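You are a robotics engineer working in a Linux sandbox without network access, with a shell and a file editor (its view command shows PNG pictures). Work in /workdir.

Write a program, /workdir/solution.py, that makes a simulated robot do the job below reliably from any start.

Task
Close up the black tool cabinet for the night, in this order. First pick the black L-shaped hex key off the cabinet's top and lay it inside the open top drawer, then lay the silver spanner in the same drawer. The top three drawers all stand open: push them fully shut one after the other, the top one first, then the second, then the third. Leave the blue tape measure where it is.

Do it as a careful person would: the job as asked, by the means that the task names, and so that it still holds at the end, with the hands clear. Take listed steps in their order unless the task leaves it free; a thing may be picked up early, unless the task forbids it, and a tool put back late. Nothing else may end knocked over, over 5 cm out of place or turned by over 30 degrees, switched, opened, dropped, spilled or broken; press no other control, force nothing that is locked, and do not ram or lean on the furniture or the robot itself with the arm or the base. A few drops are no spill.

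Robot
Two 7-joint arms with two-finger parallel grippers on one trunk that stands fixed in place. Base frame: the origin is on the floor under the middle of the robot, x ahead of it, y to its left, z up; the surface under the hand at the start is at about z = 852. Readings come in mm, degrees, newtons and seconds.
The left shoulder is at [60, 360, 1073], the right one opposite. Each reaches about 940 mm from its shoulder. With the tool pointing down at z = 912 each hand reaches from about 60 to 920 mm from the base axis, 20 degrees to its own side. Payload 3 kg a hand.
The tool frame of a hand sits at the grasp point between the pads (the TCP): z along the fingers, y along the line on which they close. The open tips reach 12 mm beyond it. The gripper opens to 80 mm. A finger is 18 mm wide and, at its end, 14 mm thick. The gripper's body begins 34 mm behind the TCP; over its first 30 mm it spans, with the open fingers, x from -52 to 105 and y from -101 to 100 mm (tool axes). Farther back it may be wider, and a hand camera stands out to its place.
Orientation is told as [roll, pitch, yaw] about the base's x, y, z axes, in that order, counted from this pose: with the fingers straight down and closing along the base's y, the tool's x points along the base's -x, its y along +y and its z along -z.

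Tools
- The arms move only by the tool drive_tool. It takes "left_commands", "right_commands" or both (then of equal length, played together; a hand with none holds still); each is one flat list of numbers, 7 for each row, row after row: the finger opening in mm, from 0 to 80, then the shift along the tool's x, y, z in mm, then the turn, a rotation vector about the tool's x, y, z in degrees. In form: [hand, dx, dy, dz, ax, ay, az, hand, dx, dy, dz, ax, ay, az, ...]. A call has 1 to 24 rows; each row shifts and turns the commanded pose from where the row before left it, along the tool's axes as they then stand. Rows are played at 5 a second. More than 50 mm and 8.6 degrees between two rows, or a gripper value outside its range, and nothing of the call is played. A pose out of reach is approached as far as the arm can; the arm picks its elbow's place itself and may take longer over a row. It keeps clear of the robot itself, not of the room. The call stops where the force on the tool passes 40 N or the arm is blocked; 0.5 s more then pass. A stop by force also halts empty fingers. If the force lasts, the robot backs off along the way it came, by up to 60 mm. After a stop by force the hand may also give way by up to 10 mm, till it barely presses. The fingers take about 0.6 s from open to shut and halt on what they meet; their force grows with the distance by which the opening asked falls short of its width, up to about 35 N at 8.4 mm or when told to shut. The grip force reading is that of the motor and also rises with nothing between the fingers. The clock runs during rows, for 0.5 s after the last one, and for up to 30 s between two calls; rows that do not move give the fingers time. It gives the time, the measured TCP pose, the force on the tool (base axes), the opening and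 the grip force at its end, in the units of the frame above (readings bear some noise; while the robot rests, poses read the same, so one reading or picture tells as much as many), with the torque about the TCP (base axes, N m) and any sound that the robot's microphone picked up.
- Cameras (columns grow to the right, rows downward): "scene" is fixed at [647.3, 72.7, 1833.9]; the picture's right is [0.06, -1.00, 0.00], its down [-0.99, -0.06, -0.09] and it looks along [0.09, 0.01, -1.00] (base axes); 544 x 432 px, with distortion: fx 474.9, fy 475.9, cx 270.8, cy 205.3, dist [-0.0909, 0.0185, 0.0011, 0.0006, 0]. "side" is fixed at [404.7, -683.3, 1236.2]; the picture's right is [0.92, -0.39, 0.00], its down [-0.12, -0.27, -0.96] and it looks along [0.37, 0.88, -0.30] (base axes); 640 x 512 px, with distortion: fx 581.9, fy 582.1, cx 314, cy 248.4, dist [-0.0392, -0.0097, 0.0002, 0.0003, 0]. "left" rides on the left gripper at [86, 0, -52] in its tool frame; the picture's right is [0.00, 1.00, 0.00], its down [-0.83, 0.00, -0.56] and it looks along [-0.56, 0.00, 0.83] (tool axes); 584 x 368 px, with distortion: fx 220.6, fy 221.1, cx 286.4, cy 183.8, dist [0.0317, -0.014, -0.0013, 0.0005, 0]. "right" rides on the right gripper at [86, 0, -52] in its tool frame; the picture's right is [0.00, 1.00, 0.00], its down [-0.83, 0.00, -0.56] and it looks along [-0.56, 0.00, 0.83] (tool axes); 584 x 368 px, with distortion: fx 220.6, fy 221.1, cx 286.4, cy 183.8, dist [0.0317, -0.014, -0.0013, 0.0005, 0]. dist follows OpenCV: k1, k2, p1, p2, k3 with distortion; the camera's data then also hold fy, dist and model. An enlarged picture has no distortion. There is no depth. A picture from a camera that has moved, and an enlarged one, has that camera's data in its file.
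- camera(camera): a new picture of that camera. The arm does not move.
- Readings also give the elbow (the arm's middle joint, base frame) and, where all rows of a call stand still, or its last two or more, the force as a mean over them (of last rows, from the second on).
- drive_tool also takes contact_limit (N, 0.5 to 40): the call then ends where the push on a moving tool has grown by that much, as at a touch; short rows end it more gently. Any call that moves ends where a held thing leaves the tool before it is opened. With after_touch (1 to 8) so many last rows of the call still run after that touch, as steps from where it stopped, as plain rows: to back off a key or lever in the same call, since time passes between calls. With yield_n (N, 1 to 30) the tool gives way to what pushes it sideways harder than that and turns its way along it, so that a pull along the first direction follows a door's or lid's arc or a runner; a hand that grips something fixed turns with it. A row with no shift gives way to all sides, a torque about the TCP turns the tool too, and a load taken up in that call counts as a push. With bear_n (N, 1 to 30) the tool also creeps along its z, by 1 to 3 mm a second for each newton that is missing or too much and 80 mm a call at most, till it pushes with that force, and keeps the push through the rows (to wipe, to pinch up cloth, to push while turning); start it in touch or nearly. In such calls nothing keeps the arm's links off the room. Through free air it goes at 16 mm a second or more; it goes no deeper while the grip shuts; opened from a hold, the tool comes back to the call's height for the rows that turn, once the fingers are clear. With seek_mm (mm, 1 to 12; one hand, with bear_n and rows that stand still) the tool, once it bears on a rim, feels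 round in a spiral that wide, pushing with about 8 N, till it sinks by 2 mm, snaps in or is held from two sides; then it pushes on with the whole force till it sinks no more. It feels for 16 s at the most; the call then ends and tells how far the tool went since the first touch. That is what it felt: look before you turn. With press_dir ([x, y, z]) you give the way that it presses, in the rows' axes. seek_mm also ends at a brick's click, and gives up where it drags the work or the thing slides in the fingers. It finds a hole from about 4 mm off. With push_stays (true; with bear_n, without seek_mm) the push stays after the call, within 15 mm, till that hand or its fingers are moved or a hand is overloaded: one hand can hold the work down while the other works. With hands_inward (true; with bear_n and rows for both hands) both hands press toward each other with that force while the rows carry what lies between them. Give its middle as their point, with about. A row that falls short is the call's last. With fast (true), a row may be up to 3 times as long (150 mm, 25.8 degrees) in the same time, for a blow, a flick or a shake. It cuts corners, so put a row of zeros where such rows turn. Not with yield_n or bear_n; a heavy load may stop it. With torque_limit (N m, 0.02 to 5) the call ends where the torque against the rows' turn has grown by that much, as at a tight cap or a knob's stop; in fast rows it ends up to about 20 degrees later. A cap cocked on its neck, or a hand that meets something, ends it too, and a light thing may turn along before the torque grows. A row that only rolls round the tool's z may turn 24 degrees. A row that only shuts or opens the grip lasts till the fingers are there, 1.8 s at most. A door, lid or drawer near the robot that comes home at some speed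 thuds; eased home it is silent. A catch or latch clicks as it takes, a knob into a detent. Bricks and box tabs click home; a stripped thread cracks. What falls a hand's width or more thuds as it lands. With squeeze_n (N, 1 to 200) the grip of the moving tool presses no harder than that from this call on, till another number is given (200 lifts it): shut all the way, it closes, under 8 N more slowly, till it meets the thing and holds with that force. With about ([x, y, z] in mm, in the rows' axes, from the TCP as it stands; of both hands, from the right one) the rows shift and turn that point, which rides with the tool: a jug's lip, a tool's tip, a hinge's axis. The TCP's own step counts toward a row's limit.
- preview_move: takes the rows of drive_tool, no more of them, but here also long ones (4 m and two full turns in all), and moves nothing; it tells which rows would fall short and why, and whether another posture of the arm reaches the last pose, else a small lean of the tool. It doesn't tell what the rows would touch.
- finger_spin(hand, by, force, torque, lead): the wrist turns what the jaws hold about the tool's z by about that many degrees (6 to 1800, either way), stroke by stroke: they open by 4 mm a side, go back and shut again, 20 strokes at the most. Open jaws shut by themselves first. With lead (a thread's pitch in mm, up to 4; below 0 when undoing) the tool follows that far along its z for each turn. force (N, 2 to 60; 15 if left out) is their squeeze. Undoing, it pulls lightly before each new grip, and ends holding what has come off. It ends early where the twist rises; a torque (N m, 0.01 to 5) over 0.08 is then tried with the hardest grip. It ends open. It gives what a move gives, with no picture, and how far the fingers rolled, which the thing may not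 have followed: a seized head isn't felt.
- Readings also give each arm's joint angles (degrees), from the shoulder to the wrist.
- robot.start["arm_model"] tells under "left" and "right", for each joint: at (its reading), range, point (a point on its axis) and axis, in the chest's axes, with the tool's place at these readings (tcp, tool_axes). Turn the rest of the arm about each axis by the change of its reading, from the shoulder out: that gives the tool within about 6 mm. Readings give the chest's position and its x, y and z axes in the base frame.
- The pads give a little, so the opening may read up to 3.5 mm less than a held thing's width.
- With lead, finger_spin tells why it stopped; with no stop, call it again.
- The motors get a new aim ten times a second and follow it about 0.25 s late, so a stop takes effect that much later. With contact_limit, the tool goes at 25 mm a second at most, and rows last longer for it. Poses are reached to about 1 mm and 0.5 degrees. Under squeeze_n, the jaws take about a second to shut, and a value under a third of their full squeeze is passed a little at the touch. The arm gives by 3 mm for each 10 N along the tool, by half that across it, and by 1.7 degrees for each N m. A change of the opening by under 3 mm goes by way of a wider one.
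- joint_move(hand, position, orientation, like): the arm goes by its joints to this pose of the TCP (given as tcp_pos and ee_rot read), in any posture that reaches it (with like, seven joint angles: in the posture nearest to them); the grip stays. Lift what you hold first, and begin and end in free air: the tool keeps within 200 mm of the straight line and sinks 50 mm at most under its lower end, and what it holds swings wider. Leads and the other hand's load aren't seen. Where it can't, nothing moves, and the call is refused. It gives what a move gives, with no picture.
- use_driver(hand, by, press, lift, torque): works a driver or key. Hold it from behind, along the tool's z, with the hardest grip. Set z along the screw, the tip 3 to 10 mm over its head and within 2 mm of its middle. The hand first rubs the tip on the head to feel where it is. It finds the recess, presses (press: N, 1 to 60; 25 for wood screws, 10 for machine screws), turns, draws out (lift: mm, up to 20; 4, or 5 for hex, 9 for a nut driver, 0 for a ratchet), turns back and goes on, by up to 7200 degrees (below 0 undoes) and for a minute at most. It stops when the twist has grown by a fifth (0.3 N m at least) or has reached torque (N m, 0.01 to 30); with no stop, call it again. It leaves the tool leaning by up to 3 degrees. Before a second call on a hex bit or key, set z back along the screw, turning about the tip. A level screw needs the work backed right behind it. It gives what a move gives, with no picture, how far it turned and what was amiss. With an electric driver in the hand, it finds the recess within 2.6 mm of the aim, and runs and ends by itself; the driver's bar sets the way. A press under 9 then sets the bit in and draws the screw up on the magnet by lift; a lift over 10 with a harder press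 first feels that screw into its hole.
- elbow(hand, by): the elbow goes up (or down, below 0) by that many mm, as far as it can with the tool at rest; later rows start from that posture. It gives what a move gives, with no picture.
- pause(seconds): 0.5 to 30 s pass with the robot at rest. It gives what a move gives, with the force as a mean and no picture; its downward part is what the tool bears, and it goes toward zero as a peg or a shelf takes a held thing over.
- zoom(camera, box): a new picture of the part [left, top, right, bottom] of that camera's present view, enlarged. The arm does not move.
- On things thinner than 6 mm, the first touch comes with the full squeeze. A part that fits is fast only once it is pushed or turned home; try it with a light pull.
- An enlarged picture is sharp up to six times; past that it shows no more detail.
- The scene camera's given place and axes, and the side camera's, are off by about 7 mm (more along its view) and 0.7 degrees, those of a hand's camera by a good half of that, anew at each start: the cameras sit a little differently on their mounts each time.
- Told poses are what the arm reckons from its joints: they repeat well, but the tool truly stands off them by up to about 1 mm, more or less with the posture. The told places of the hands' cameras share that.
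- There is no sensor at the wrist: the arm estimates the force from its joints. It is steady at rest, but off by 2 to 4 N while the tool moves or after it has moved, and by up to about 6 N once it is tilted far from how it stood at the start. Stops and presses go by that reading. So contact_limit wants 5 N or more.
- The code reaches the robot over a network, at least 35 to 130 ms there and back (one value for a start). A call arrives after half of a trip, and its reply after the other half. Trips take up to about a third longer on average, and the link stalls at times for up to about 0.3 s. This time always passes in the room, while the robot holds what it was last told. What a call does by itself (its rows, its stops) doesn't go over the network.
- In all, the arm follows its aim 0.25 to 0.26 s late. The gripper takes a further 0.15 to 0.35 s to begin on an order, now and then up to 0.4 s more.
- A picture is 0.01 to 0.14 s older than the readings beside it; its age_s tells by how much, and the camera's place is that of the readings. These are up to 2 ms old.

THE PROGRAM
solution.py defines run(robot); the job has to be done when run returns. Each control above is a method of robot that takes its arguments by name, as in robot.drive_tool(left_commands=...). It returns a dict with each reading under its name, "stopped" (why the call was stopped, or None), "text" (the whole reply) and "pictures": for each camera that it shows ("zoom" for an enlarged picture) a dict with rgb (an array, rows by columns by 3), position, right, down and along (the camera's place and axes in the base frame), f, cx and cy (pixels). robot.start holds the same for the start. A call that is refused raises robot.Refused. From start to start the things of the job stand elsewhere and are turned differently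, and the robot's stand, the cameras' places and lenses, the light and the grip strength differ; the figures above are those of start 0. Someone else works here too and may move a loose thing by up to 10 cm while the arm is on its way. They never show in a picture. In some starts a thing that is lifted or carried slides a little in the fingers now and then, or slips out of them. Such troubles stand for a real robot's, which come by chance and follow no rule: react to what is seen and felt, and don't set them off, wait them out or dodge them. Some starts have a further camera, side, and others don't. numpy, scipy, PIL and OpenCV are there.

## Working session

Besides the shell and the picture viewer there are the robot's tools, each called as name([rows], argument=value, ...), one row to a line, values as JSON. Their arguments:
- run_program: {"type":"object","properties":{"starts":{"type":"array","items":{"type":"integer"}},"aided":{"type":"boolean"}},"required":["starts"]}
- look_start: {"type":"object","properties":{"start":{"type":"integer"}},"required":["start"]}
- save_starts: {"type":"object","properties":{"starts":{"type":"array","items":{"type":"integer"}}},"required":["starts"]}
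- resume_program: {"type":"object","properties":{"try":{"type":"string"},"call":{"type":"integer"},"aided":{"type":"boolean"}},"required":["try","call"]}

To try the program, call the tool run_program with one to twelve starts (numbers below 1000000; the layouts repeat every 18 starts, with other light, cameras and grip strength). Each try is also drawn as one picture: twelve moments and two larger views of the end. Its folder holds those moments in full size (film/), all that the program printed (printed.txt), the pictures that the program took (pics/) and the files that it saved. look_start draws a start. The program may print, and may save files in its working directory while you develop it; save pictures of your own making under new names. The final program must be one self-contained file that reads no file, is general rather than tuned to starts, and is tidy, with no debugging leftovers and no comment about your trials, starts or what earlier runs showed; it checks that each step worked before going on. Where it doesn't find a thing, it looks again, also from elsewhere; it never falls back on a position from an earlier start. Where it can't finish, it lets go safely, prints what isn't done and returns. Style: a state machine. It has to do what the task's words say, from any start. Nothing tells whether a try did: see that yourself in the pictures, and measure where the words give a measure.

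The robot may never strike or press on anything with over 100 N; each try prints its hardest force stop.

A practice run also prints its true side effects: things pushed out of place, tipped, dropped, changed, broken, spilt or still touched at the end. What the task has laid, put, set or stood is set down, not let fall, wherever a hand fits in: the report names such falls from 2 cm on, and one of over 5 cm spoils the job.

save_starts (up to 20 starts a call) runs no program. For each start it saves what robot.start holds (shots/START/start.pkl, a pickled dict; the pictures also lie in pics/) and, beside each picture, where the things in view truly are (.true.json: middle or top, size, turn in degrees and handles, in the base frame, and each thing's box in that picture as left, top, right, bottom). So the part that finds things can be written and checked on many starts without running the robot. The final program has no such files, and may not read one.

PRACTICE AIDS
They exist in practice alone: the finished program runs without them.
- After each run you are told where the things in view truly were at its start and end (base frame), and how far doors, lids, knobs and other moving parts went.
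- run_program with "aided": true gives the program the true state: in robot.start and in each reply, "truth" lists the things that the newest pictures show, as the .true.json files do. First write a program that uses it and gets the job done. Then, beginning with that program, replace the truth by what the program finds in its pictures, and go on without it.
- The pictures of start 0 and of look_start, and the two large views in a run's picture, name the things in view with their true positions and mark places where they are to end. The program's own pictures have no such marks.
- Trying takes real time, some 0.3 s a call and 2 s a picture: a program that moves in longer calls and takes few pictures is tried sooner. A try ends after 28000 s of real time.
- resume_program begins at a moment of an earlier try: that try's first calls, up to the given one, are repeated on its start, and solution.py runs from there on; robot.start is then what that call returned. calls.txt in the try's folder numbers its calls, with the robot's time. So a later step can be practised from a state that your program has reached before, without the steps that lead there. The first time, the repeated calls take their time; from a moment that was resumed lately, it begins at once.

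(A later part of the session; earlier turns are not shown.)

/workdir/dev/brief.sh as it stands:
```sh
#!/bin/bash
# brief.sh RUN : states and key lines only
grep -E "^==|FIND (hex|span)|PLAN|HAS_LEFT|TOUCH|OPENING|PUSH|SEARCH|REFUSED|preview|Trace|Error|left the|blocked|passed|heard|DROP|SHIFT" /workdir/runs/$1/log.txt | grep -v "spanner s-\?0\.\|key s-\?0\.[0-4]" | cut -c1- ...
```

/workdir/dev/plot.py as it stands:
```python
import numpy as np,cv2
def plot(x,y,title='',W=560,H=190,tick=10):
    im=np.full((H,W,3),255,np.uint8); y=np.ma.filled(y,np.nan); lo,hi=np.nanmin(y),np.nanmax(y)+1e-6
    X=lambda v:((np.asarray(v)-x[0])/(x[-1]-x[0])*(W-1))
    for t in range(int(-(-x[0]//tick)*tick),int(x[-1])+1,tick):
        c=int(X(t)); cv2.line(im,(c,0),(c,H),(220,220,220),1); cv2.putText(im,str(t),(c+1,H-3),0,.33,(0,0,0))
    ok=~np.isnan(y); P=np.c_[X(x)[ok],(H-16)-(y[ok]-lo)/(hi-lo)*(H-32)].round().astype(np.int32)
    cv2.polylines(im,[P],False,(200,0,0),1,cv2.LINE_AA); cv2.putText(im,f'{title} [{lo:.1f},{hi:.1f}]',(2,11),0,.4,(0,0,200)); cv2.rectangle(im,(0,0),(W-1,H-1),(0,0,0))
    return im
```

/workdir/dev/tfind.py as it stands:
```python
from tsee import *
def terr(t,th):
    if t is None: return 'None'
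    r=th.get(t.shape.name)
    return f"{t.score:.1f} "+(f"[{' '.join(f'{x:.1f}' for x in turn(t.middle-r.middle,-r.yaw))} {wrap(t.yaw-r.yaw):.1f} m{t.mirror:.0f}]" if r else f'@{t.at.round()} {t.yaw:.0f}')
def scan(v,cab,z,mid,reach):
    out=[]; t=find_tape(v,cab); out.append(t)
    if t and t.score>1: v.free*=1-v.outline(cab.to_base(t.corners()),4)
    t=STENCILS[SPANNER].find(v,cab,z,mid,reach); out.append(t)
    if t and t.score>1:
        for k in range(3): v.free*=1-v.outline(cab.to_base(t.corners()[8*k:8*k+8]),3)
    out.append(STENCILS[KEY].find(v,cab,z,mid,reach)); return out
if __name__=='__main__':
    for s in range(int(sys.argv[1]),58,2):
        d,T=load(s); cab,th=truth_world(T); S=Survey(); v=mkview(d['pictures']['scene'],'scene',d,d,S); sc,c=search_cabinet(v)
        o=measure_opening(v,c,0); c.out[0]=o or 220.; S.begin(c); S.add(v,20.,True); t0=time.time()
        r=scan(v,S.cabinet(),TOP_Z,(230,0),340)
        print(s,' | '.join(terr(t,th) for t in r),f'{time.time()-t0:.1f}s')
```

run_program(starts=[18,19,20,21,22,23,24,25,26,27,28,29], aided=true)

```text
start 18: the program ran to its end; ended at 262 s after 153 calls; force stops 0; side effects: none; picture: runs/012_start18/film.png
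truly, at the start (base frame, mm): large hex key middle [691.0, 276.0, 965.0], turned -129.0 degrees; top tool cabinet drawer inside top [764.0, 57.0, 852.0], turned -45.0 degrees; spanner middle [897.0, 154.0, 964.0], turned 87.0 degrees; top tool cabinet drawer middle [701.0, -6.0, 872.0], slid to 220.0 (shut 0.0, open 375.0); second tool cabinet drawer middle [786.0, 79.0, 779.0], slid to 100.0 (shut 0.0, open 375.0); third tool cabinet drawer middle [786.0, 79.0, 685.0], slid to 100.0 (shut 0.0, open 375.0); tape measure middle [803.0, 371.0, 993.0], turned -135.0 degrees
truly, at the end (base frame, mm): large hex key middle [763.0, 255.0, 857.0], turned -123.0 degrees; spanner middle [830.0, 161.0, 856.0], turned 15.0 degrees; top tool cabinet drawer middle [856.0, 150.0, 872.0], slid to -0.0 (shut 0.0, open 375.0); second tool cabinet drawer middle [856.0, 150.0, 779.0], slid to -0.0 (shut 0.0, open 375.0); third tool cabinet drawer middle [856.0, 150.0, 685.0], slid to -0.0 (shut 0.0, open 375.0); lid middle [286.0, 753.0, 1186.0], turned -45.0 degrees; hand cleaner tub middle [286.0, 753.0, 1142.0], turned -45.0 degrees
truly, parts that move: top tool cabinet drawer slides from 0 (shut) to 375 (open) mm: 220 at the start, -0 to 220 on the way, -0 at the end; second tool cabinet drawer slides from 0 (shut) to 375 (open) mm: 100 at the start, -0 to 100 on the way, -0 at the end; third tool cabinet drawer slides from 0 (shut) to 375 (open) mm: 100 at the start, -0 to 100 on the way, -0 at the end; fourth tool cabinet drawer slides from 0 (shut) to 375 (open) mm: 0 at the start, 0 to 0 on the way, 0 at the end; fifth tool cabinet drawer slides from 0 (shut) to 375 (open) mm: 0 at the start, 0 to 0 on the way, 0 at the end
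The three drawers are shut. The hex key and the spanner are laid in the top one.
LOCA SURV SEEK APPR AIM PINC CARR LAY CONF APPR AIM SLID AIM APPR AIM PINC CARR LAY CONF SHUT SHUT SHUT INSP

start 19: the program ran to its end; ended at 249 s after 161 calls; force stops 0; side effects: none; picture: runs/012_start19/film.png
truly, at the start (base frame, mm): large hex key middle [855.0, 169.0, 965.0], turned -53.0 degrees; top tool cabinet drawer inside top [731.0, 50.0, 852.0], turned -90.0 degrees; spanner middle [812.0, -130.0, 964.0], turned 68.0 degrees; top tool cabinet drawer middle [641.0, 50.0, 872.0], slid to 220.0 (shut 0.0, open 375.0); second tool cabinet drawer middle [761.0, 50.0, 779.0], slid to 100.0 (shut 0.0, open 375.0); third tool cabinet drawer middle [761.0, 50.0, 685.0], slid to 100.0 (shut 0.0, open 375.0)
truly, at the end (base frame, mm): large hex key middle [898.0, 177.0, 857.0], turned -30.0 degrees; spanner middle [859.0, -111.0, 856.0], turned 42.0 degrees; top tool cabinet drawer middle [861.0, 50.0, 872.0], slid to -0.0 (shut 0.0, open 375.0); second tool cabinet drawer middle [861.0, 50.0, 779.0], slid to -0.0 (shut 0.0, open 375.0); third tool cabinet drawer middle [861.0, 50.0, 685.0], slid to -0.0 (shut 0.0, open 375.0)
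truly, parts that move: top tool cabinet drawer slides from 0 (shut) to 375 (open) mm: 220 at the start, -0 to 220 on the way, -0 at the end; second tool cabinet drawer slides from 0 (shut) to 375 (open) mm: 100 at the start, -0 to 100 on the way, -0 at the end; third tool cabinet drawer slides from 0 (shut) to 375 (open) mm: 100 at the start, -0 to 100 on the way, -0 at the end; fifth tool cabinet drawer slides from 0 (shut) to 375 (open) mm: 0 at the start, 0 to 0 on the way, 0 at the end
The three drawers are shut. The hex key and the spanner are laid in the top one.
LOCA SURV SEEK APPR AIM PINC CARR LAY CONF APPR AIM PINC CARR RECO APPR AIM PINC CARR LAY CONF SHUT SHUT SHUT INSP

start 20: the program ran to its end; ended at 294 s after 182 calls; force stops 0; side effects: none; picture: runs/012_start20/film.png
truly, at the start (base frame, mm): large hex key middle [743.0, 147.0, 965.0], turned -59.0 degrees; top tool cabinet drawer inside top [681.0, -100.0, 852.0], turned -90.0 degrees; spanner middle [916.0, -33.0, 964.0], turned 9.0 degrees; top tool cabinet drawer middle [591.0, -100.0, 872.0], slid to 220.0 (shut 0.0, open 375.0); second tool cabinet drawer middle [711.0, -100.0, 779.0], slid to 100.0 (shut 0.0, open 375.0); third tool cabinet drawer middle [711.0, -100.0, 685.0], slid to 100.0 (shut 0.0, open 375.0)
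truly, at the end (base frame, mm): large hex key middle [834.0, 86.0, 857.0], turned -18.0 degrees; spanner middle [805.0, -98.0, 856.0], turned 43.0 degrees; top tool cabinet drawer middle [811.0, -100.0, 872.0], slid to -0.0 (shut 0.0, open 375.0); second tool cabinet drawer middle [811.0, -100.0, 779.0], slid to -0.0 (shut 0.0, open 375.0); third tool cabinet drawer middle [811.0, -100.0, 685.0], slid to -0.0 (shut 0.0, open 375.0)
truly, parts that move: top tool cabinet drawer slides from 0 (shut) to 375 (open) mm: 220 at the start, -0 to 220 on the way, -0 at the end; second tool cabinet drawer slides from 0 (shut) to 375 (open) mm: 100 at the start, -0 to 100 on the way, -0 at the end; third tool cabinet drawer slides from 0 (shut) to 375 (open) mm: 100 at the start, -0 to 100 on the way, -0 at the end
The three drawers are shut. The hex key and the spanner are laid in the top one.
LOCA SURV SEEK APPR AIM PINC CARR LAY CONF APPR AIM SLID AIM APPR AIM PINC CARR LAY CONF SHUT SHUT SHUT INSP

start 21: the program ran to its end; ended at 373 s after 234 calls; force stops 0; side effects: none; picture: runs/012_start21/film.png
truly, at the start (base frame, mm): large hex key middle [918.0, 264.0, 965.0], turned 133.0 degrees; top tool cabinet drawer inside top [781.0, 0.0, 852.0], turned -90.0 degrees; spanner middle [857.0, -38.0, 964.0], turned 112.0 degrees; top tool cabinet drawer middle [691.0, 0.0, 872.0], slid to 220.0 (shut 0.0, open 375.0); second tool cabinet drawer middle [811.0, 0.0, 779.0], slid to 100.0 (shut 0.0, open 375.0); third tool cabinet drawer middle [811.0, 0.0, 685.0], slid to 100.0 (shut 0.0, open 375.0)
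truly, at the end (base frame, mm): large hex key middle [930.0, 142.0, 857.0], turned 162.0 degrees; spanner middle [909.0, -160.0, 856.0], turned 43.0 degrees; top tool cabinet drawer middle [911.0, 0.0, 872.0], slid to -0.0 (shut 0.0, open 375.0); second tool cabinet drawer middle [911.0, 0.0, 779.0], slid to -0.0 (shut 0.0, open 375.0); third tool cabinet drawer middle [911.0, 0.0, 685.0], slid to -0.0 (shut 0.0, open 375.0)
truly, parts that move: top tool cabinet drawer slides from 0 (shut) to 375 (open) mm: 220 at the start, -0 to 220 on the way, -0 at the end; second tool cabinet drawer slides from 0 (shut) to 375 (open) mm: 100 at the start, -0 to 100 on the way, -0 at the end; third tool cabinet drawer slides from 0 (shut) to 375 (open) mm: 100 at the start, -0 to 100 on the way, -0 at the end
The three drawers are shut. The hex key and the spanner are laid in the top one.
LOCA SURV SEEK APPR AIM SLID AIM APPR AIM PINC CARR LAY CONF APPR AIM SLID AIM APPR AIM SLID AIM APPR AIM SLID AIM APPR AIM SLID AIM APPR AIM PINC CARR LAY CONF SHUT SHUT SHUT INSP

start 22: the program ran to its end; ended at 261 s after 166 calls; force stops 0; side effects: none; picture: runs/012_start22/film.png
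truly, at the start (base frame, mm): large hex key middle [770.0, 107.0, 965.0], turned 108.0 degrees; top tool cabinet drawer inside top [681.0, 0.0, 852.0], turned -90.0 degrees; spanner middle [876.0, -46.0, 964.0], turned -33.0 degrees; top tool cabinet drawer middle [591.0, 0.0, 872.0], slid to 220.0 (shut 0.0, open 375.0); second tool cabinet drawer middle [711.0, 0.0, 779.0], slid to 100.0 (shut 0.0, open 375.0); third tool cabinet drawer middle [711.0, 0.0, 685.0], slid to 100.0 (shut 0.0, open 375.0)
truly, at the end (base frame, mm): large hex key middle [819.0, 67.0, 857.0], turned 162.0 degrees; top tool cabinet drawer inside top [901.0, 0.0, 852.0], turned -90.0 degrees; spanner middle [807.0, -119.0, 856.0], turned -41.0 degrees; top tool cabinet drawer middle [811.0, 0.0, 872.0], slid to -0.0 (shut 0.0, open 375.0); second tool cabinet drawer middle [811.0, 0.0, 779.0], slid to -0.0 (shut 0.0, open 375.0); third tool cabinet drawer middle [811.0, 0.0, 685.0], slid to -0.0 (shut 0.0, open 375.0)
truly, parts that move: top tool cabinet drawer slides from 0 (shut) to 375 (open) mm: 220 at the start, -0 to 220 on the way, -0 at the end; second tool cabinet drawer slides from 0 (shut) to 375 (open) mm: 100 at the start, -0 to 100 on the way, -0 at the end; third tool cabinet drawer slides from 0 (shut) to 375 (open) mm: 100 at the start, -0 to 100 on the way, -0 at the end; fourth tool cabinet drawer slides from 0 (shut) to 375 (open) mm: 0 at the start, 0 to 0 on the way, 0 at the end; fifth tool cabinet drawer slides from 0 (shut) to 375 (open) mm: 0 at the start, 0 to 0 on the way, 0 at the end
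The three drawers are shut. The hex key and the spanner are laid in the top one.
LOCA SURV SEEK APPR AIM PINC CARR LAY CONF APPR AIM SLID AIM APPR AIM PINC CARR LAY CONF SHUT SHUT SHUT INSP

start 23: the program ran to its end; ended at 38 s after 28 calls; force stops 0; side effects: none; picture: runs/012_start23/film.png
truly, at the start (base frame, mm): large hex key middle [687.0, -612.0, 965.0], turned 178.0 degrees; top tool cabinet drawer inside top [482.0, -482.0, 852.0], turned -135.0 degrees; spanner middle [400.0, -608.0, 964.0], turned -129.0 degrees; top tool cabinet drawer middle [418.0, -418.0, 872.0], slid to 220.0 (shut 0.0, open 375.0); second tool cabinet drawer middle [503.0, -503.0, 779.0], slid to 100.0 (shut 0.0, open 375.0); third tool cabinet drawer middle [503.0, -503.0, 685.0], slid to 100.0 (shut 0.0, open 375.0); tape measure middle [596.0, -720.0, 993.0], turned 135.0 degrees
truly, at the end (base frame, mm): large hex key middle [687.0, -612.0, 965.0], turned 178.0 degrees; top tool cabinet drawer inside top [482.0, -482.0, 852.0], turned -135.0 degrees; spanner middle [400.0, -608.0, 964.0], turned -129.0 degrees; top tool cabinet drawer middle [418.0, -418.0, 872.0], slid to 220.0 (shut 0.0, open 375.0); second tool cabinet drawer middle [503.0, -503.0, 779.0], slid to 100.0 (shut 0.0, open 375.0); third tool cabinet drawer middle [503.0, -503.0, 685.0], slid to 100.0 (shut 0.0, open 375.0); tape measure middle [596.0, -720.0, 993.0], turned 135.0 degrees
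truly, parts that move: top tool cabinet drawer slides from 0 (shut) to 375 (open) mm: 220 at the start, 220 to 220 on the way, 220 at the end; second tool cabinet drawer slides from 0 (shut) to 375 (open) mm: 100 at the start, 100 to 100 on the way, 100 at the end; third tool cabinet drawer slides from 0 (shut) to 375 (open) mm: 100 at the start, 100 to 100 on the way, 100 at the end
Not done: the hex key isn't laid in the drawer; the spanner isn't laid in the drawer; the top drawer isn't shut; the second drawer isn't shut; the third drawer isn't shut.
LOCA LOCA LOCA GIVE

start 24: the program ran to its end; ended at 217 s after 139 calls; force stops 0; side effects: none; picture: runs/012_start24/film.png
truly, at the start (base frame, mm): large hex key middle [629.0, 460.0, 965.0], turned -156.0 degrees; top tool cabinet drawer inside top [623.0, 340.0, 852.0], turned -45.0 degrees; spanner middle [801.0, 405.0, 964.0], turned 12.0 degrees; top tool cabinet drawer middle [559.0, 277.0, 872.0], slid to 220.0 (shut 0.0, open 375.0); second tool cabinet drawer middle [644.0, 361.0, 779.0], slid to 100.0 (shut 0.0, open 375.0); third tool cabinet drawer middle [644.0, 361.0, 685.0], slid to 100.0 (shut 0.0, open 375.0); tape measure middle [807.0, 596.0, 993.0], turned -135.0 degrees
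truly, at the end (base frame, mm): large hex key middle [754.0, 396.0, 857.0], turned -147.0 degrees; spanner middle [826.0, 319.0, 856.0], turned 10.0 degrees; top tool cabinet drawer middle [715.0, 432.0, 872.0], slid to 0.0 (shut 0.0, open 375.0); second tool cabinet drawer middle [715.0, 432.0, 779.0], slid to -0.0 (shut 0.0, open 375.0); third tool cabinet drawer middle [715.0, 432.0, 685.0], slid to -0.0 (shut 0.0, open 375.0); tool clamp switch middle [407.0, -888.0, 1093.0], turned to 0.0 degrees (shut 0.0, open 100.0); press main switch middle [407.0, -888.0, 975.0], turned to 90.0 degrees (shut 0.0, open 90.0); back gauge switch middle [331.0, -963.0, 1093.0], turned to 0.0 degrees (shut 0.0, open 90.0)
truly, parts that move: top tool cabinet drawer slides from 0 (shut) to 375 (open) mm: 220 at the start, -0 to 220 on the way, 0 at the end; second tool cabinet drawer slides from 0 (shut) to 375 (open) mm: 100 at the start, -0 to 100 on the way, -0 at the end; third tool cabinet drawer slides from 0 (shut) to 375 (open) mm: 100 at the start, -0 to 100 on the way, -0 at the end; fourth tool cabinet drawer slides from 0 (shut) to 375 (open) mm: 0 at the start, 0 to 0 on the way, 0 at the end; fifth tool cabinet drawer slides from 0 (shut) to 375 (open) mm: 0 at the start, 0 to 0 on the way, 0 at the end; tool clamp switch turns from 0 (shut) to 100 (open) degrees: 0 at the start, 0 to 0 on the way, 0 at the end; press main switch turns from 0 (shut) to 90 (open) degrees: 90 at the start, 90 to 90 on the way, 90 at the end; back gauge switch turns from 0 (shut) to 90 (open) degrees: 0 at the start, 0 to 0 on the way, 0 at the end
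The three drawers are shut. The hex key and the spanner are laid in the top one.
LOCA SURV SEEK APPR AIM PINC CARR LAY CONF APPR AIM PINC CARR LAY CONF SHUT SHUT SHUT INSP

start 25: the program ran to its end; ended at 521 s after 361 calls; force stops 0; side effects: none; picture: runs/012_start25/film.png
truly, at the start (base frame, mm): large hex key middle [883.0, -315.0, 965.0], turned -140.0 degrees; top tool cabinet drawer inside top [623.0, -340.0, 852.0], turned -135.0 degrees; spanner middle [749.0, -409.0, 964.0], turned 130.0 degrees; top tool cabinet drawer middle [559.0, -277.0, 872.0], slid to 220.0 (shut 0.0, open 375.0); second tool cabinet drawer middle [644.0, -361.0, 779.0], slid to 100.0 (shut 0.0, open 375.0); third tool cabinet drawer middle [644.0, -361.0, 685.0], slid to 100.0 (shut 0.0, open 375.0)
truly, at the end (base frame, mm): large hex key middle [812.0, -282.0, 857.0], turned -62.0 degrees; spanner middle [740.0, -398.0, 856.0], turned 100.0 degrees; top tool cabinet drawer middle [715.0, -432.0, 872.0], slid to -0.0 (shut 0.0, open 375.0); second tool cabinet drawer middle [715.0, -432.0, 779.0], slid to -0.0 (shut 0.0, open 375.0); third tool cabinet drawer middle [715.0, -432.0, 685.0], slid to -0.0 (shut 0.0, open 375.0)
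truly, parts that move: top tool cabinet drawer slides from 0 (shut) to 375 (open) mm: 220 at the start, -0 to 220 on the way, -0 at the end; second tool cabinet drawer slides from 0 (shut) to 375 (open) mm: 100 at the start, -0 to 100 on the way, -0 at the end; third tool cabinet drawer slides from 0 (shut) to 375 (open) mm: 100 at the start, -0 to 100 on the way, -0 at the end; fourth tool cabinet drawer slides from 0 (shut) to 375 (open) mm: 0 at the start, 0 to 0 on the way, 0 at the end; fifth tool cabinet drawer slides from 0 (shut) to 375 (open) mm: 0 at the start, 0 to 0 on the way, 0 at the end
The three drawers are shut. The hex key and the spanner are laid in the top one.
LOCA SURV SEEK APPR AIM PINC CARR RECO APPR AIM PINC CARR RECO APPR AIM PINC CARR RECO APPR AIM PINC CARR RECO APPR AIM PINC CARR RECO APPR AIM PINC CARR RECO APPR AIM PINC CARR RECO APPR AIM PINC CARR RECO APPR AIM PINC CARR RECO APPR AIM PINC CARR RECO APPR AIM PINC CARR RECO APPR AIM PINC CARR LAY CONF APPR AIM PINC CARR LAY CONF SHUT SHUT SHUT INSP

start 26: the program ran to its end; ended at 268 s after 166 calls; force stops 0; side effects: none; picture: runs/012_start26/film.png
truly, at the start (base frame, mm): large hex key middle [647.0, 460.0, 965.0], turned 19.0 degrees; top tool cabinet drawer inside top [694.0, 269.0, 852.0], turned -45.0 degrees; spanner middle [895.0, 247.0, 964.0], turned -73.0 degrees; top tool cabinet drawer middle [630.0, 206.0, 872.0], slid to 220.0 (shut 0.0, open 375.0); second tool cabinet drawer middle [715.0, 291.0, 779.0], slid to 100.0 (shut 0.0, open 375.0); third tool cabinet drawer middle [715.0, 291.0, 685.0], slid to 100.0 (shut 0.0, open 375.0)
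truly, at the end (base frame, mm): large hex key middle [735.0, 446.0, 857.0], turned 27.0 degrees; spanner middle [831.0, 292.0, 856.0], turned -92.0 degrees; top tool cabinet drawer middle [786.0, 361.0, 872.0], slid to -0.0 (shut 0.0, open 375.0); second tool cabinet drawer middle [786.0, 361.0, 779.0], slid to -0.0 (shut 0.0, open 375.0); third tool cabinet drawer middle [786.0, 361.0, 685.0], slid to -0.0 (shut 0.0, open 375.0)
truly, parts that move: top tool cabinet drawer slides from 0 (shut) to 375 (open) mm: 220 at the start, -0 to 220 on the way, -0 at the end; second tool cabinet drawer slides from 0 (shut) to 375 (open) mm: 100 at the start, -0 to 100 on the way, -0 at the end; third tool cabinet drawer slides from 0 (shut) to 375 (open) mm: 100 at the start, -0 to 100 on the way, -0 at the end; fifth tool cabinet drawer slides from 0 (shut) to 375 (open) mm: 0 at the start, 0 to 0 on the way, 0 at the end
The three drawers are shut. The hex key and the spanner are laid in the top one.
LOCA SURV SEEK APPR AIM PINC CARR LAY CONF APPR AIM SLID AIM APPR AIM PINC CARR LAY RECO APPR AIM PINC CARR LAY CONF SHUT SHUT SHUT INSP

start 27: the program ran to its end; ended at 279 s after 174 calls; force stops 0; side effects: none; picture: runs/012_start27/film.png
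truly, at the start (base frame, mm): large hex key middle [916.0, 204.0, 965.0], turned -93.0 degrees; top tool cabinet drawer inside top [681.0, 0.0, 852.0], turned -90.0 degrees; spanner middle [894.0, -199.0, 964.0], turned -55.0 degrees; top tool cabinet drawer middle [591.0, 0.0, 872.0], slid to 220.0 (shut 0.0, open 375.0); second tool cabinet drawer middle [711.0, 0.0, 779.0], slid to 100.0 (shut 0.0, open 375.0); third tool cabinet drawer middle [711.0, 0.0, 685.0], slid to 100.0 (shut 0.0, open 375.0)
truly, at the end (base frame, mm): large hex key middle [792.0, -10.0, 857.0], turned -90.0 degrees; spanner middle [802.0, -165.0, 856.0], turned -23.0 degrees; top tool cabinet drawer middle [811.0, 0.0, 872.0], slid to -0.0 (shut 0.0, open 375.0); second tool cabinet drawer middle [811.0, 0.0, 779.0], slid to -0.0 (shut 0.0, open 375.0); third tool cabinet drawer middle [811.0, 0.0, 685.0], slid to -0.0 (shut 0.0, open 375.0)
truly, parts that move: top tool cabinet drawer slides from 0 (shut) to 375 (open) mm: 220 at the start, -0 to 220 on the way, -0 at the end; second tool cabinet drawer slides from 0 (shut) to 375 (open) mm: 100 at the start, -0 to 100 on the way, -0 at the end; third tool cabinet drawer slides from 0 (shut) to 375 (open) mm: 100 at the start, -0 to 100 on the way, -0 at the end
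The three drawers are shut. The hex key and the spanner are laid in the top one.
LOCA SURV SEEK APPR AIM AIM PINC CARR LAY CONF APPR AIM SLID AIM APPR AIM PINC CARR LAY CONF SHUT SHUT SHUT INSP

start 28: the program ran to its end; ended at 306 s after 187 calls; force stops 0; side effects: none; picture: runs/012_start28/film.png
truly, at the start (base frame, mm): large hex key middle [855.0, 197.0, 965.0], turned -167.0 degrees; top tool cabinet drawer inside top [731.0, -50.0, 852.0], turned -90.0 degrees; spanner middle [900.0, -57.0, 964.0], turned -57.0 degrees; top tool cabinet drawer middle [641.0, -50.0, 872.0], slid to 220.0 (shut 0.0, open 375.0); second tool cabinet drawer middle [761.0, -50.0, 779.0], slid to 100.0 (shut 0.0, open 375.0); third tool cabinet drawer middle [761.0, -50.0, 685.0], slid to 100.0 (shut 0.0, open 375.0); tape measure middle [980.0, 147.0, 993.0], turned 180.0 degrees
truly, at the end (base frame, mm): large hex key middle [882.0, 94.0, 857.0], turned 162.0 degrees; spanner middle [858.0, -169.0, 856.0], turned -41.0 degrees; top tool cabinet drawer middle [861.0, -50.0, 872.0], slid to -0.0 (shut 0.0, open 375.0); second tool cabinet drawer middle [861.0, -50.0, 779.0], slid to -0.0 (shut 0.0, open 375.0); third tool cabinet drawer middle [861.0, -50.0, 685.0], slid to -0.0 (shut 0.0, open 375.0)
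truly, parts that move: top tool cabinet drawer slides from 0 (shut) to 375 (open) mm: 220 at the start, -0 to 220 on the way, -0 at the end; second tool cabinet drawer slides from 0 (shut) to 375 (open) mm: 100 at the start, -0 to 100 on the way, -0 at the end; third tool cabinet drawer slides from 0 (shut) to 375 (open) mm: 100 at the start, -0 to 100 on the way, -0 at the end; fourth tool cabinet drawer slides from 0 (shut) to 375 (open) mm: 0 at the start, 0 to 0 on the way, 0 at the end; fifth tool cabinet drawer slides from 0 (shut) to 375 (open) mm: 0 at the start, 0 to 0 on the way, 0 at the end
The three drawers are shut. The hex key and the spanner are laid in the top one.
LOCA SURV SEEK APPR AIM PINC CARR RECO APPR AIM PINC CARR LAY CONF APPR AIM SLID AIM APPR AIM PINC CARR LAY CONF SHUT SHUT SHUT INSP

start 29: the program ran to its end; ended at 250 s after 151 calls; force stops 0; side effects: none; picture: runs/012_start29/film.png
truly, at the start (base frame, mm): large hex key middle [799.0, 174.0, 965.0], turned 118.0 degrees; top tool cabinet drawer inside top [681.0, 0.0, 852.0], turned -90.0 degrees; spanner middle [816.0, 16.0, 964.0], turned -94.0 degrees; top tool cabinet drawer middle [591.0, 0.0, 872.0], slid to 220.0 (shut 0.0, open 375.0); second tool cabinet drawer middle [711.0, 0.0, 779.0], slid to 100.0 (shut 0.0, open 375.0); third tool cabinet drawer middle [711.0, 0.0, 685.0], slid to 100.0 (shut 0.0, open 375.0)
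truly, at the end (base frame, mm): large hex key middle [827.0, 142.0, 857.0], turned 163.0 degrees; spanner middle [806.0, 40.0, 856.0], turned -42.0 degrees; top tool cabinet drawer middle [811.0, 0.0, 872.0], slid to -0.0 (shut 0.0, open 375.0); second tool cabinet drawer middle [811.0, 0.0, 779.0], slid to -0.0 (shut 0.0, open 375.0); third tool cabinet drawer middle [811.0, 0.0, 685.0], slid to -0.0 (shut 0.0, open 375.0)
truly, parts that move: top tool cabinet drawer slides from 0 (shut) to 375 (open) mm: 220 at the start, -0 to 220 on the way, -0 at the end; second tool cabinet drawer slides from 0 (shut) to 375 (open) mm: 100 at the start, -0 to 100 on the way, -0 at the end; third tool cabinet drawer slides from 0 (shut) to 375 (open) mm: 100 at the start, -0 to 100 on the way, -0 at the end
The three drawers are shut. The hex key and the spanner are laid in the top one.
LOCA SURV SEEK APPR AIM PINC CARR LAY CONF APPR AIM SLID AIM APPR AIM PINC CARR LAY CONF SHUT SHUT SHUT INSP
```

```bash
cd /workdir/dev; echo "#### 23"; cut -c1-170 ../runs/012_start23/log.txt; echo "#### 25"; grep -E "^==|FIND hex|PLAN|TOUCH|left the|heard" ../runs/012_start25/log.txt | cut -c1-210 | head -60
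```

```text
#### 23
== LOCATE t0 call0
  SEARCH 4.3
  #1 t3 l J p[-374.5 378.6 1247.0 49.9 0.0] F[0 -1 -1] g79.9 q[36 -5 0 98 0 86 41] dq[-1 -0 1 0 0 0 -0]  
  #2 t5 l J p[-462.0 428.0 1237.9 55.2 -0.1] F[0 -2 0] g79.9 q[29 -18 -0 114 0 84 39] dq[0 -0 -0 0 0 -0 0]  
  #3 t6 l J p[-550.0 477.2 1229.3 59.8 0.0] F[1 -1 -1] g79.9 q[18 -30 0 125 0 85 33] dq[-0 -0 0 0 0 -0 -0]  
  #4 t7 l J p[-637.4 527.5 1219.8 64.9 0.1] F[-0 -3 0] g79.9 q[4 -38 0 132 0 86 24] dq[-0 -0 0 0 0 -0 -0]  
  #5 t8 l J p[-725.2 577.7 1211.3 69.7 0.1] F[1 -1 -1] g79.9 q[-13 -41 -0 136 0 86 12] dq[0 0 -0 0 0 -0 -0]  
  #6 t10 l J p[-812.9 627.2 1202.3 75.1 0.0] F[-1 -0 -1] g79.9 q[-29 -40 -1 136 -0 84 0] dq[1 -0 -1 0 -0 -0 0]  
  #8 t12 r J p[-63.1 -123.2 1203.1 14.8 0.1] F[0 -2 -0] g79.9 q[-29 -40 -1 136 -0 84 0] dq[1 0 -1 -0 -0 0 1]  
  #10 pic0 camera scene
  SEARCH 4.6
  OPENING 0 None
== LOCATE t13 call10
  #11 t16 l J p[-718.9 555.3 1212.2 65.0 -0.1] F[-1 -1 -0] g79.9 q[-10 -44 0 137 0 87 10] dq[-0 -0 0 0 0 -0 -0]  
  #12 t17 l J p[-625.5 484.0 1220.3 55.3 -0.1] F[-1 -1 -0] g79.9 q[10 -41 0 134 0 87 21] dq[-1 0 0 0 0 -0 0]  
  #13 t18 l J p[-532.1 411.7 1229.8 45.0 0.2] F[-0 1 -1] g79.9 q[26 -31 1 126 0 86 27] dq[-1 0 1 -0 1 0 -1]  
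  #15 pic1 camera left
  SEARCH 2.0
  OPENING 0 202.0
== LOCATE t19 call15
  #16 t22 l J p[-626.1 483.1 1220.5 54.9 0.0] F[-1 -1 0] g79.9 q[10 -41 0 134 1 87 20] dq[-1 -0 0 0 1 -0 -1]  
  #17 t23 l J p[-719.8 555.7 1211.6 65.2 -0.1] F[0 -1 -0] g79.9 q[-10 -44 -0 137 -0 87 10] dq[0 -0 -0 0 -0 -0 0]  
  #18 t25 l J p[-812.9 627.0 1203.4 75.1 0.0] F[-1 0 -1] g79.9 q[-29 -40 -1 136 -0 84 1] dq[1 -0 -1 -0 -0 -0 1]  
  #20 t27 r J p[-135.3 -29.0 1212.0 24.8 0.1] F[0 -2 -1] g79.9 q[-10 -44 -0 137 -0 87 11] dq[0 -0 -0 0 -0 -0 0]  
  #21 t29 r J p[-206.4 64.0 1221.0 34.7 0.1] F[-0 -2 -0] g79.9 q[10 -41 1 134 0 87 21] dq[-1 -0 1 0 0 0 -0]  
  #22 t30 r J p[-278.4 157.7 1230.1 45.0 0.0] F[1 -1 0] g79.9 q[27 -31 1 126 0 86 28] dq[-1 0 1 -0 0 0 -0]  
  #24 pic2 camera right
  SEARCH 2.4
  OPENING 0 32.0
== GIVE_UP t31 call24
  #25 t34 r J p[-206.4 64.7 1220.4 35.2 0.0] F[0 -2 1] g79.9 q[11 -41 0 134 0 87 21] dq[-0 0 0 0 0 -0 -0]  
  #26 t35 r J p[-134.0 -29.0 1212.1 25.1 0.2] F[1 -1 -1] g79.9 q[-10 -44 -0 137 0 87 10] dq[0 0 -0 -0 0 0 -0]  
  #27 t37 r J p[-63.0 -121.7 1202.5 15.0 0.0] F[0 -1 -0] g79.9 q[-29 -40 -1 136 -0 84 0] dq[1 0 -1 -0 -0 -0 0]  
Not done: the hex key isn't laid in the drawer; the spanner isn't laid in the drawer; the top drawer isn't shut; the second drawer isn't shut; the third drawer isn't shut
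#### 25
== LOCATE t0 call0
== SURVEY t13 call10
== SEEK t22 call16
  FIND hex key s3.4 [154 251] 265 z960 err[1.4 -0.5] 0.1
== APPROACH t29 call22
  PLAN pick right [151 217 974 85 -15] sw-15.0 open35.0 cost23 -> [-141 160 866 162 -15] n3 0.6s
== AIM t41 call28
  FIND hex key s3.9 [155 247] 265 z960 err[5.6 1.2] -0.0
  PLAN pick right [152 213 974 85 -15] sw-15.0 open35.0 cost22 -> [-141 160 866 162 -15] n3 0.3s
== PINCH t48 call34
  TOUCH 0.3 F[0.2 -0.2 -0.6]
== CARRY t57 call40
  #41 t59 r 4 p[151.5 213.2 989.3 84.8 -14.8] F[-0 1 -0] g0.0 q[8 54 -11 52 20 64 -44]  stopped in row 4 (right hand): the held thing left the tool 
== RECOVER t59 call41
  FIND hex key s3.7 [157 249] 263 z960 err[4.0 1.6] -0.7
== APPROACH t65 call46
  PLAN pick right [153 215 974 83 -15] sw-15.0 open35.0 cost22 -> [-141 160 866 162 -15] n3 0.8s
== AIM t69 call48
  FIND hex key s3.7 [156 247] 264 z960 err[5.4 1.2] -0.4
  PLAN pick right [152 214 974 84 -15] sw-15.0 open35.0 cost22 -> [-141 160 866 162 -15] n3 0.4s
== PINCH t75 call54
  TOUCH 0.2 F[-1.2 -0.6 0.9]
== CARRY t84 call60
  #61 t86 r 4 p[151.3 213.5 988.3 83.4 -14.8] F[-1 -1 1] g0.0 q[9 54 -12 53 21 63 -43]  stopped in row 4 (right hand): the held thing left the tool 
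== RECOVER t86 call61
  FIND hex key s3.7 [156 249] 262 z960 err[5.6 1.6] -0.4
== APPROACH t92 call66
  PLAN pick right [151 215 974 82 -15] sw-15.0 open35.0 cost22 -> [-141 160 866 162 -15] n3 0.4s
== AIM t96 call68
  FIND hex key s3.6 [156 250] 262 z960 err[4.9 1.5] -0.5
  PLAN pick right [151 216 974 82 -15] sw-15.0 open35.0 cost22 -> [-141 160 866 162 -15] n3 0.4s
== PINCH t102 call74
  TOUCH 0.5 F[-1.0 1.0 -0.2]
== CARRY t112 call80
  #81 t113 r 4 p[150.4 215.5 990.0 81.5 -14.9] F[-2 -0 0] g0.0 q[10 54 -14 52 22 63 -41]  stopped in row 4 (right hand): the held thing left the tool 
== RECOVER t113 call81
  FIND hex key s3.8 [158 251] 261 z960 err[4.4 1.6] -0.3
== APPROACH t120 call86
  PLAN pick right [152 217 974 81 -15] sw-15.0 open35.0 cost23 -> [-141 160 866 162 -15] n3 0.3s
== AIM t123 call88
  FIND hex key s3.7 [158 250] 261 z960 err[5.7 1.9] -0.3
  PLAN pick right [152 216 974 81 -15] sw-15.0 open35.0 cost22 -> [-141 160 866 162 -15] n3 0.4s
== PINCH t130 call94
  TOUCH 0.3 F[-1.5 0.1 1.7]
== CARRY t139 call100
  #101 t140 r 4 p[152.2 216.3 988.6 80.8 -15.0] F[-1 -0 0] g0.0 q[9 54 -12 52 20 63 -40]  stopped in row 4 (right hand): the held thing left the tool 
== RECOVER t140 call101
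  FIND hex key s3.8 [159 251] 260 z960 err[5.5 1.1] 0.3
== APPROACH t147 call106
  PLAN pick right [154 217 974 80 -15] sw-15.0 open35.0 cost23 -> [-141 160 866 162 -15] n3 0.3s
== AIM t150 call108
  FIND hex key s3.5 [159 251] 260 z960 err[5.4 1.1] 0.3
  PLAN pick right [154 218 974 80 -15] sw-15.0 open35.0 cost23 -> [-141 160 866 162 -15] n3 0.3s
== PINCH t157 call114
  TOUCH 0.4 F[-0.7 0.4 0.5]
== CARRY t166 call120
  #121 t167 r 4 p[154.2 216.9 988.9 80.2 -14.8] F[-1 0 1] g0.0 q[8 55 -11 51 18 64 -39]  stopped in row 4 (right hand): the held thing left the tool 
== RECOVER t167 call121
  FIND hex key s3.7 [162 253] 259 z960 err[4.5 1.7] -0.4
== APPROACH t174 call126
```

```bash
cd /workdir/dev && echo "#### 21"; ./brief.sh 012_start21 150 | sed -n 20,80p; python3 rl.py 012_start23 0 1 2 && echo ok
```

```text
#### 21
== AIM t84 call55
  FIND hex key s3.9 [113 229] 137 z960 err[6.3 -1.3] 1.3
  PLAN pick left [81 259 973 -43 -10] sw0.0 open35.0 cost19 -> [-64 160 865 -18 -10] n3 0.5s
  HAS_LEFT False hex key s3.9 [113 229] 137 z960 err[6.3 -1.3] 1.3
== PINCH t91 call61
  TOUCH -0.2 F[1.7 1.6 1.0]
== CARRY t99 call67
== LAY t104 call71
  TOUCH 1.1 F[1.2 1.7 0.3]
== CONFIRM t122 call80
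  FIND hex key s3.0 [-19 146] 163 z852 err[3.1 -1.0] 1.1
== APPROACH t122 call81
  PLAN SLIDE right [77 -38 984 158 40] sw0.0 open0.0 cost48 -> [44 -211 984 136 40] n1 1.8s
== AIM t142 call94
  FIND spanner s4.5 [79 -40] 112 z960 err[-1.5 -1.1] 0.4
  PLAN SLIDE right [78 -39 984 157 40] sw0.0 open0.0 cost48 -> [44 -211 984 135 40] n1 1.7s
== SLIDE t149 call99
  TOUCH -2.7 F[-0.4 0.0 1.9]
== AIM t170 call109
  FIND spanner s4.5 [46 -208] 100 z960 err[-0.5 -1.2] -0.1
== APPROACH t170 call110
  PLAN SLIDE right [48 -204 983 70 -20] sw0.0 open0.0 cost31 -> [68 -209 983 48 -20] n1 1.8s
== AIM t178 call114
  FIND spanner s4.6 [46 -207] 101 z960 err[0.8 -0.8] 0.7
  PLAN SLIDE right [47 -203 983 71 -20] sw0.0 open0.0 cost32 -> [67 -209 983 49 -20] n1 1.7s
== SLIDE t185 call119
  TOUCH -2.7 F[-0.4 -0.3 0.9]
== AIM t201 call128
  FIND spanner s4.6 [62 -210] 93 z960 err[0.3 -0.1] 1.0
== APPROACH t201 call129
  PLAN SLIDE right [64 -206 983 63 -20] sw0.0 open0.0 cost22 -> [68 -209 983 41 -20] n1 2.0s
== AIM t205 call131
  FIND spanner s4.5 [64 -209] 93 z960 err[1.3 -0.6] 0.5
  PLAN SLIDE right [66 -205 983 63 -20] sw0.0 open0.0 cost22 -> [68 -209 983 41 -20] n1 1.7s
== SLIDE t212 call136
  TOUCH -2.6 F[-0.7 -0.0 1.7]
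== AIM t229 call145
  FIND spanner s4.8 [64 -212] 92 z960 err[0.5 -0.7] 1.4
== APPROACH t229 call146
  PLAN SLIDE right [67 -209 983 47 -20] sw0.0 open0.0 cost24 -> [48 -209 983 47 -20] n1 1.8s
== AIM t233 call148
  FIND spanner s4.8 [64 -212] 92 z960 err[0.7 -1.0] 1.4
  PLAN SLIDE right [67 -208 983 47 -20] sw0.0 open0.0 cost24 -> [48 -209 983 47 -20] n1 1.8s
== SLIDE t240 call153
  TOUCH -2.6 F[0.7 0.2 1.9]
== AIM t255 call162
  FIND spanner s4.7 [46 -213] 88 z960 err[1.4 -1.5] 0.5
== APPROACH t255 call163
  PLAN pick right [46 -213 973 88 -10] sw0.0 open28.0 cost35 -> [-90 -160 865 42 -10] n3 1.2s
== AIM t260 call166
  FIND spanner s4.7 [45 -213] 87 z960 err[1.4 -0.8] -0.3
  PLAN pick right [45 -213 973 87 -10] sw0.0 open28.0 cost34 -> [-90 -160 865 42 -10] n3 0.3s
  HAS_LEFT False spanner s4.7 [45 -213] 87 z960 err[1.4 -0.8] -0.3
== PINCH t266 call172
  TOUCH 0.6 F[-0.3 0.2 1.6]
== CARRY t274 call178
== LAY t279 call182
  TOUCH 1.6 F[0.6 0.4 1.9]
== CONFIRM t297 call191
  FIND spanner s3.5 [-92 -160] 43 z852 err[-0.7 0.2] -0.1
== SHUT t297 call192
ok
```

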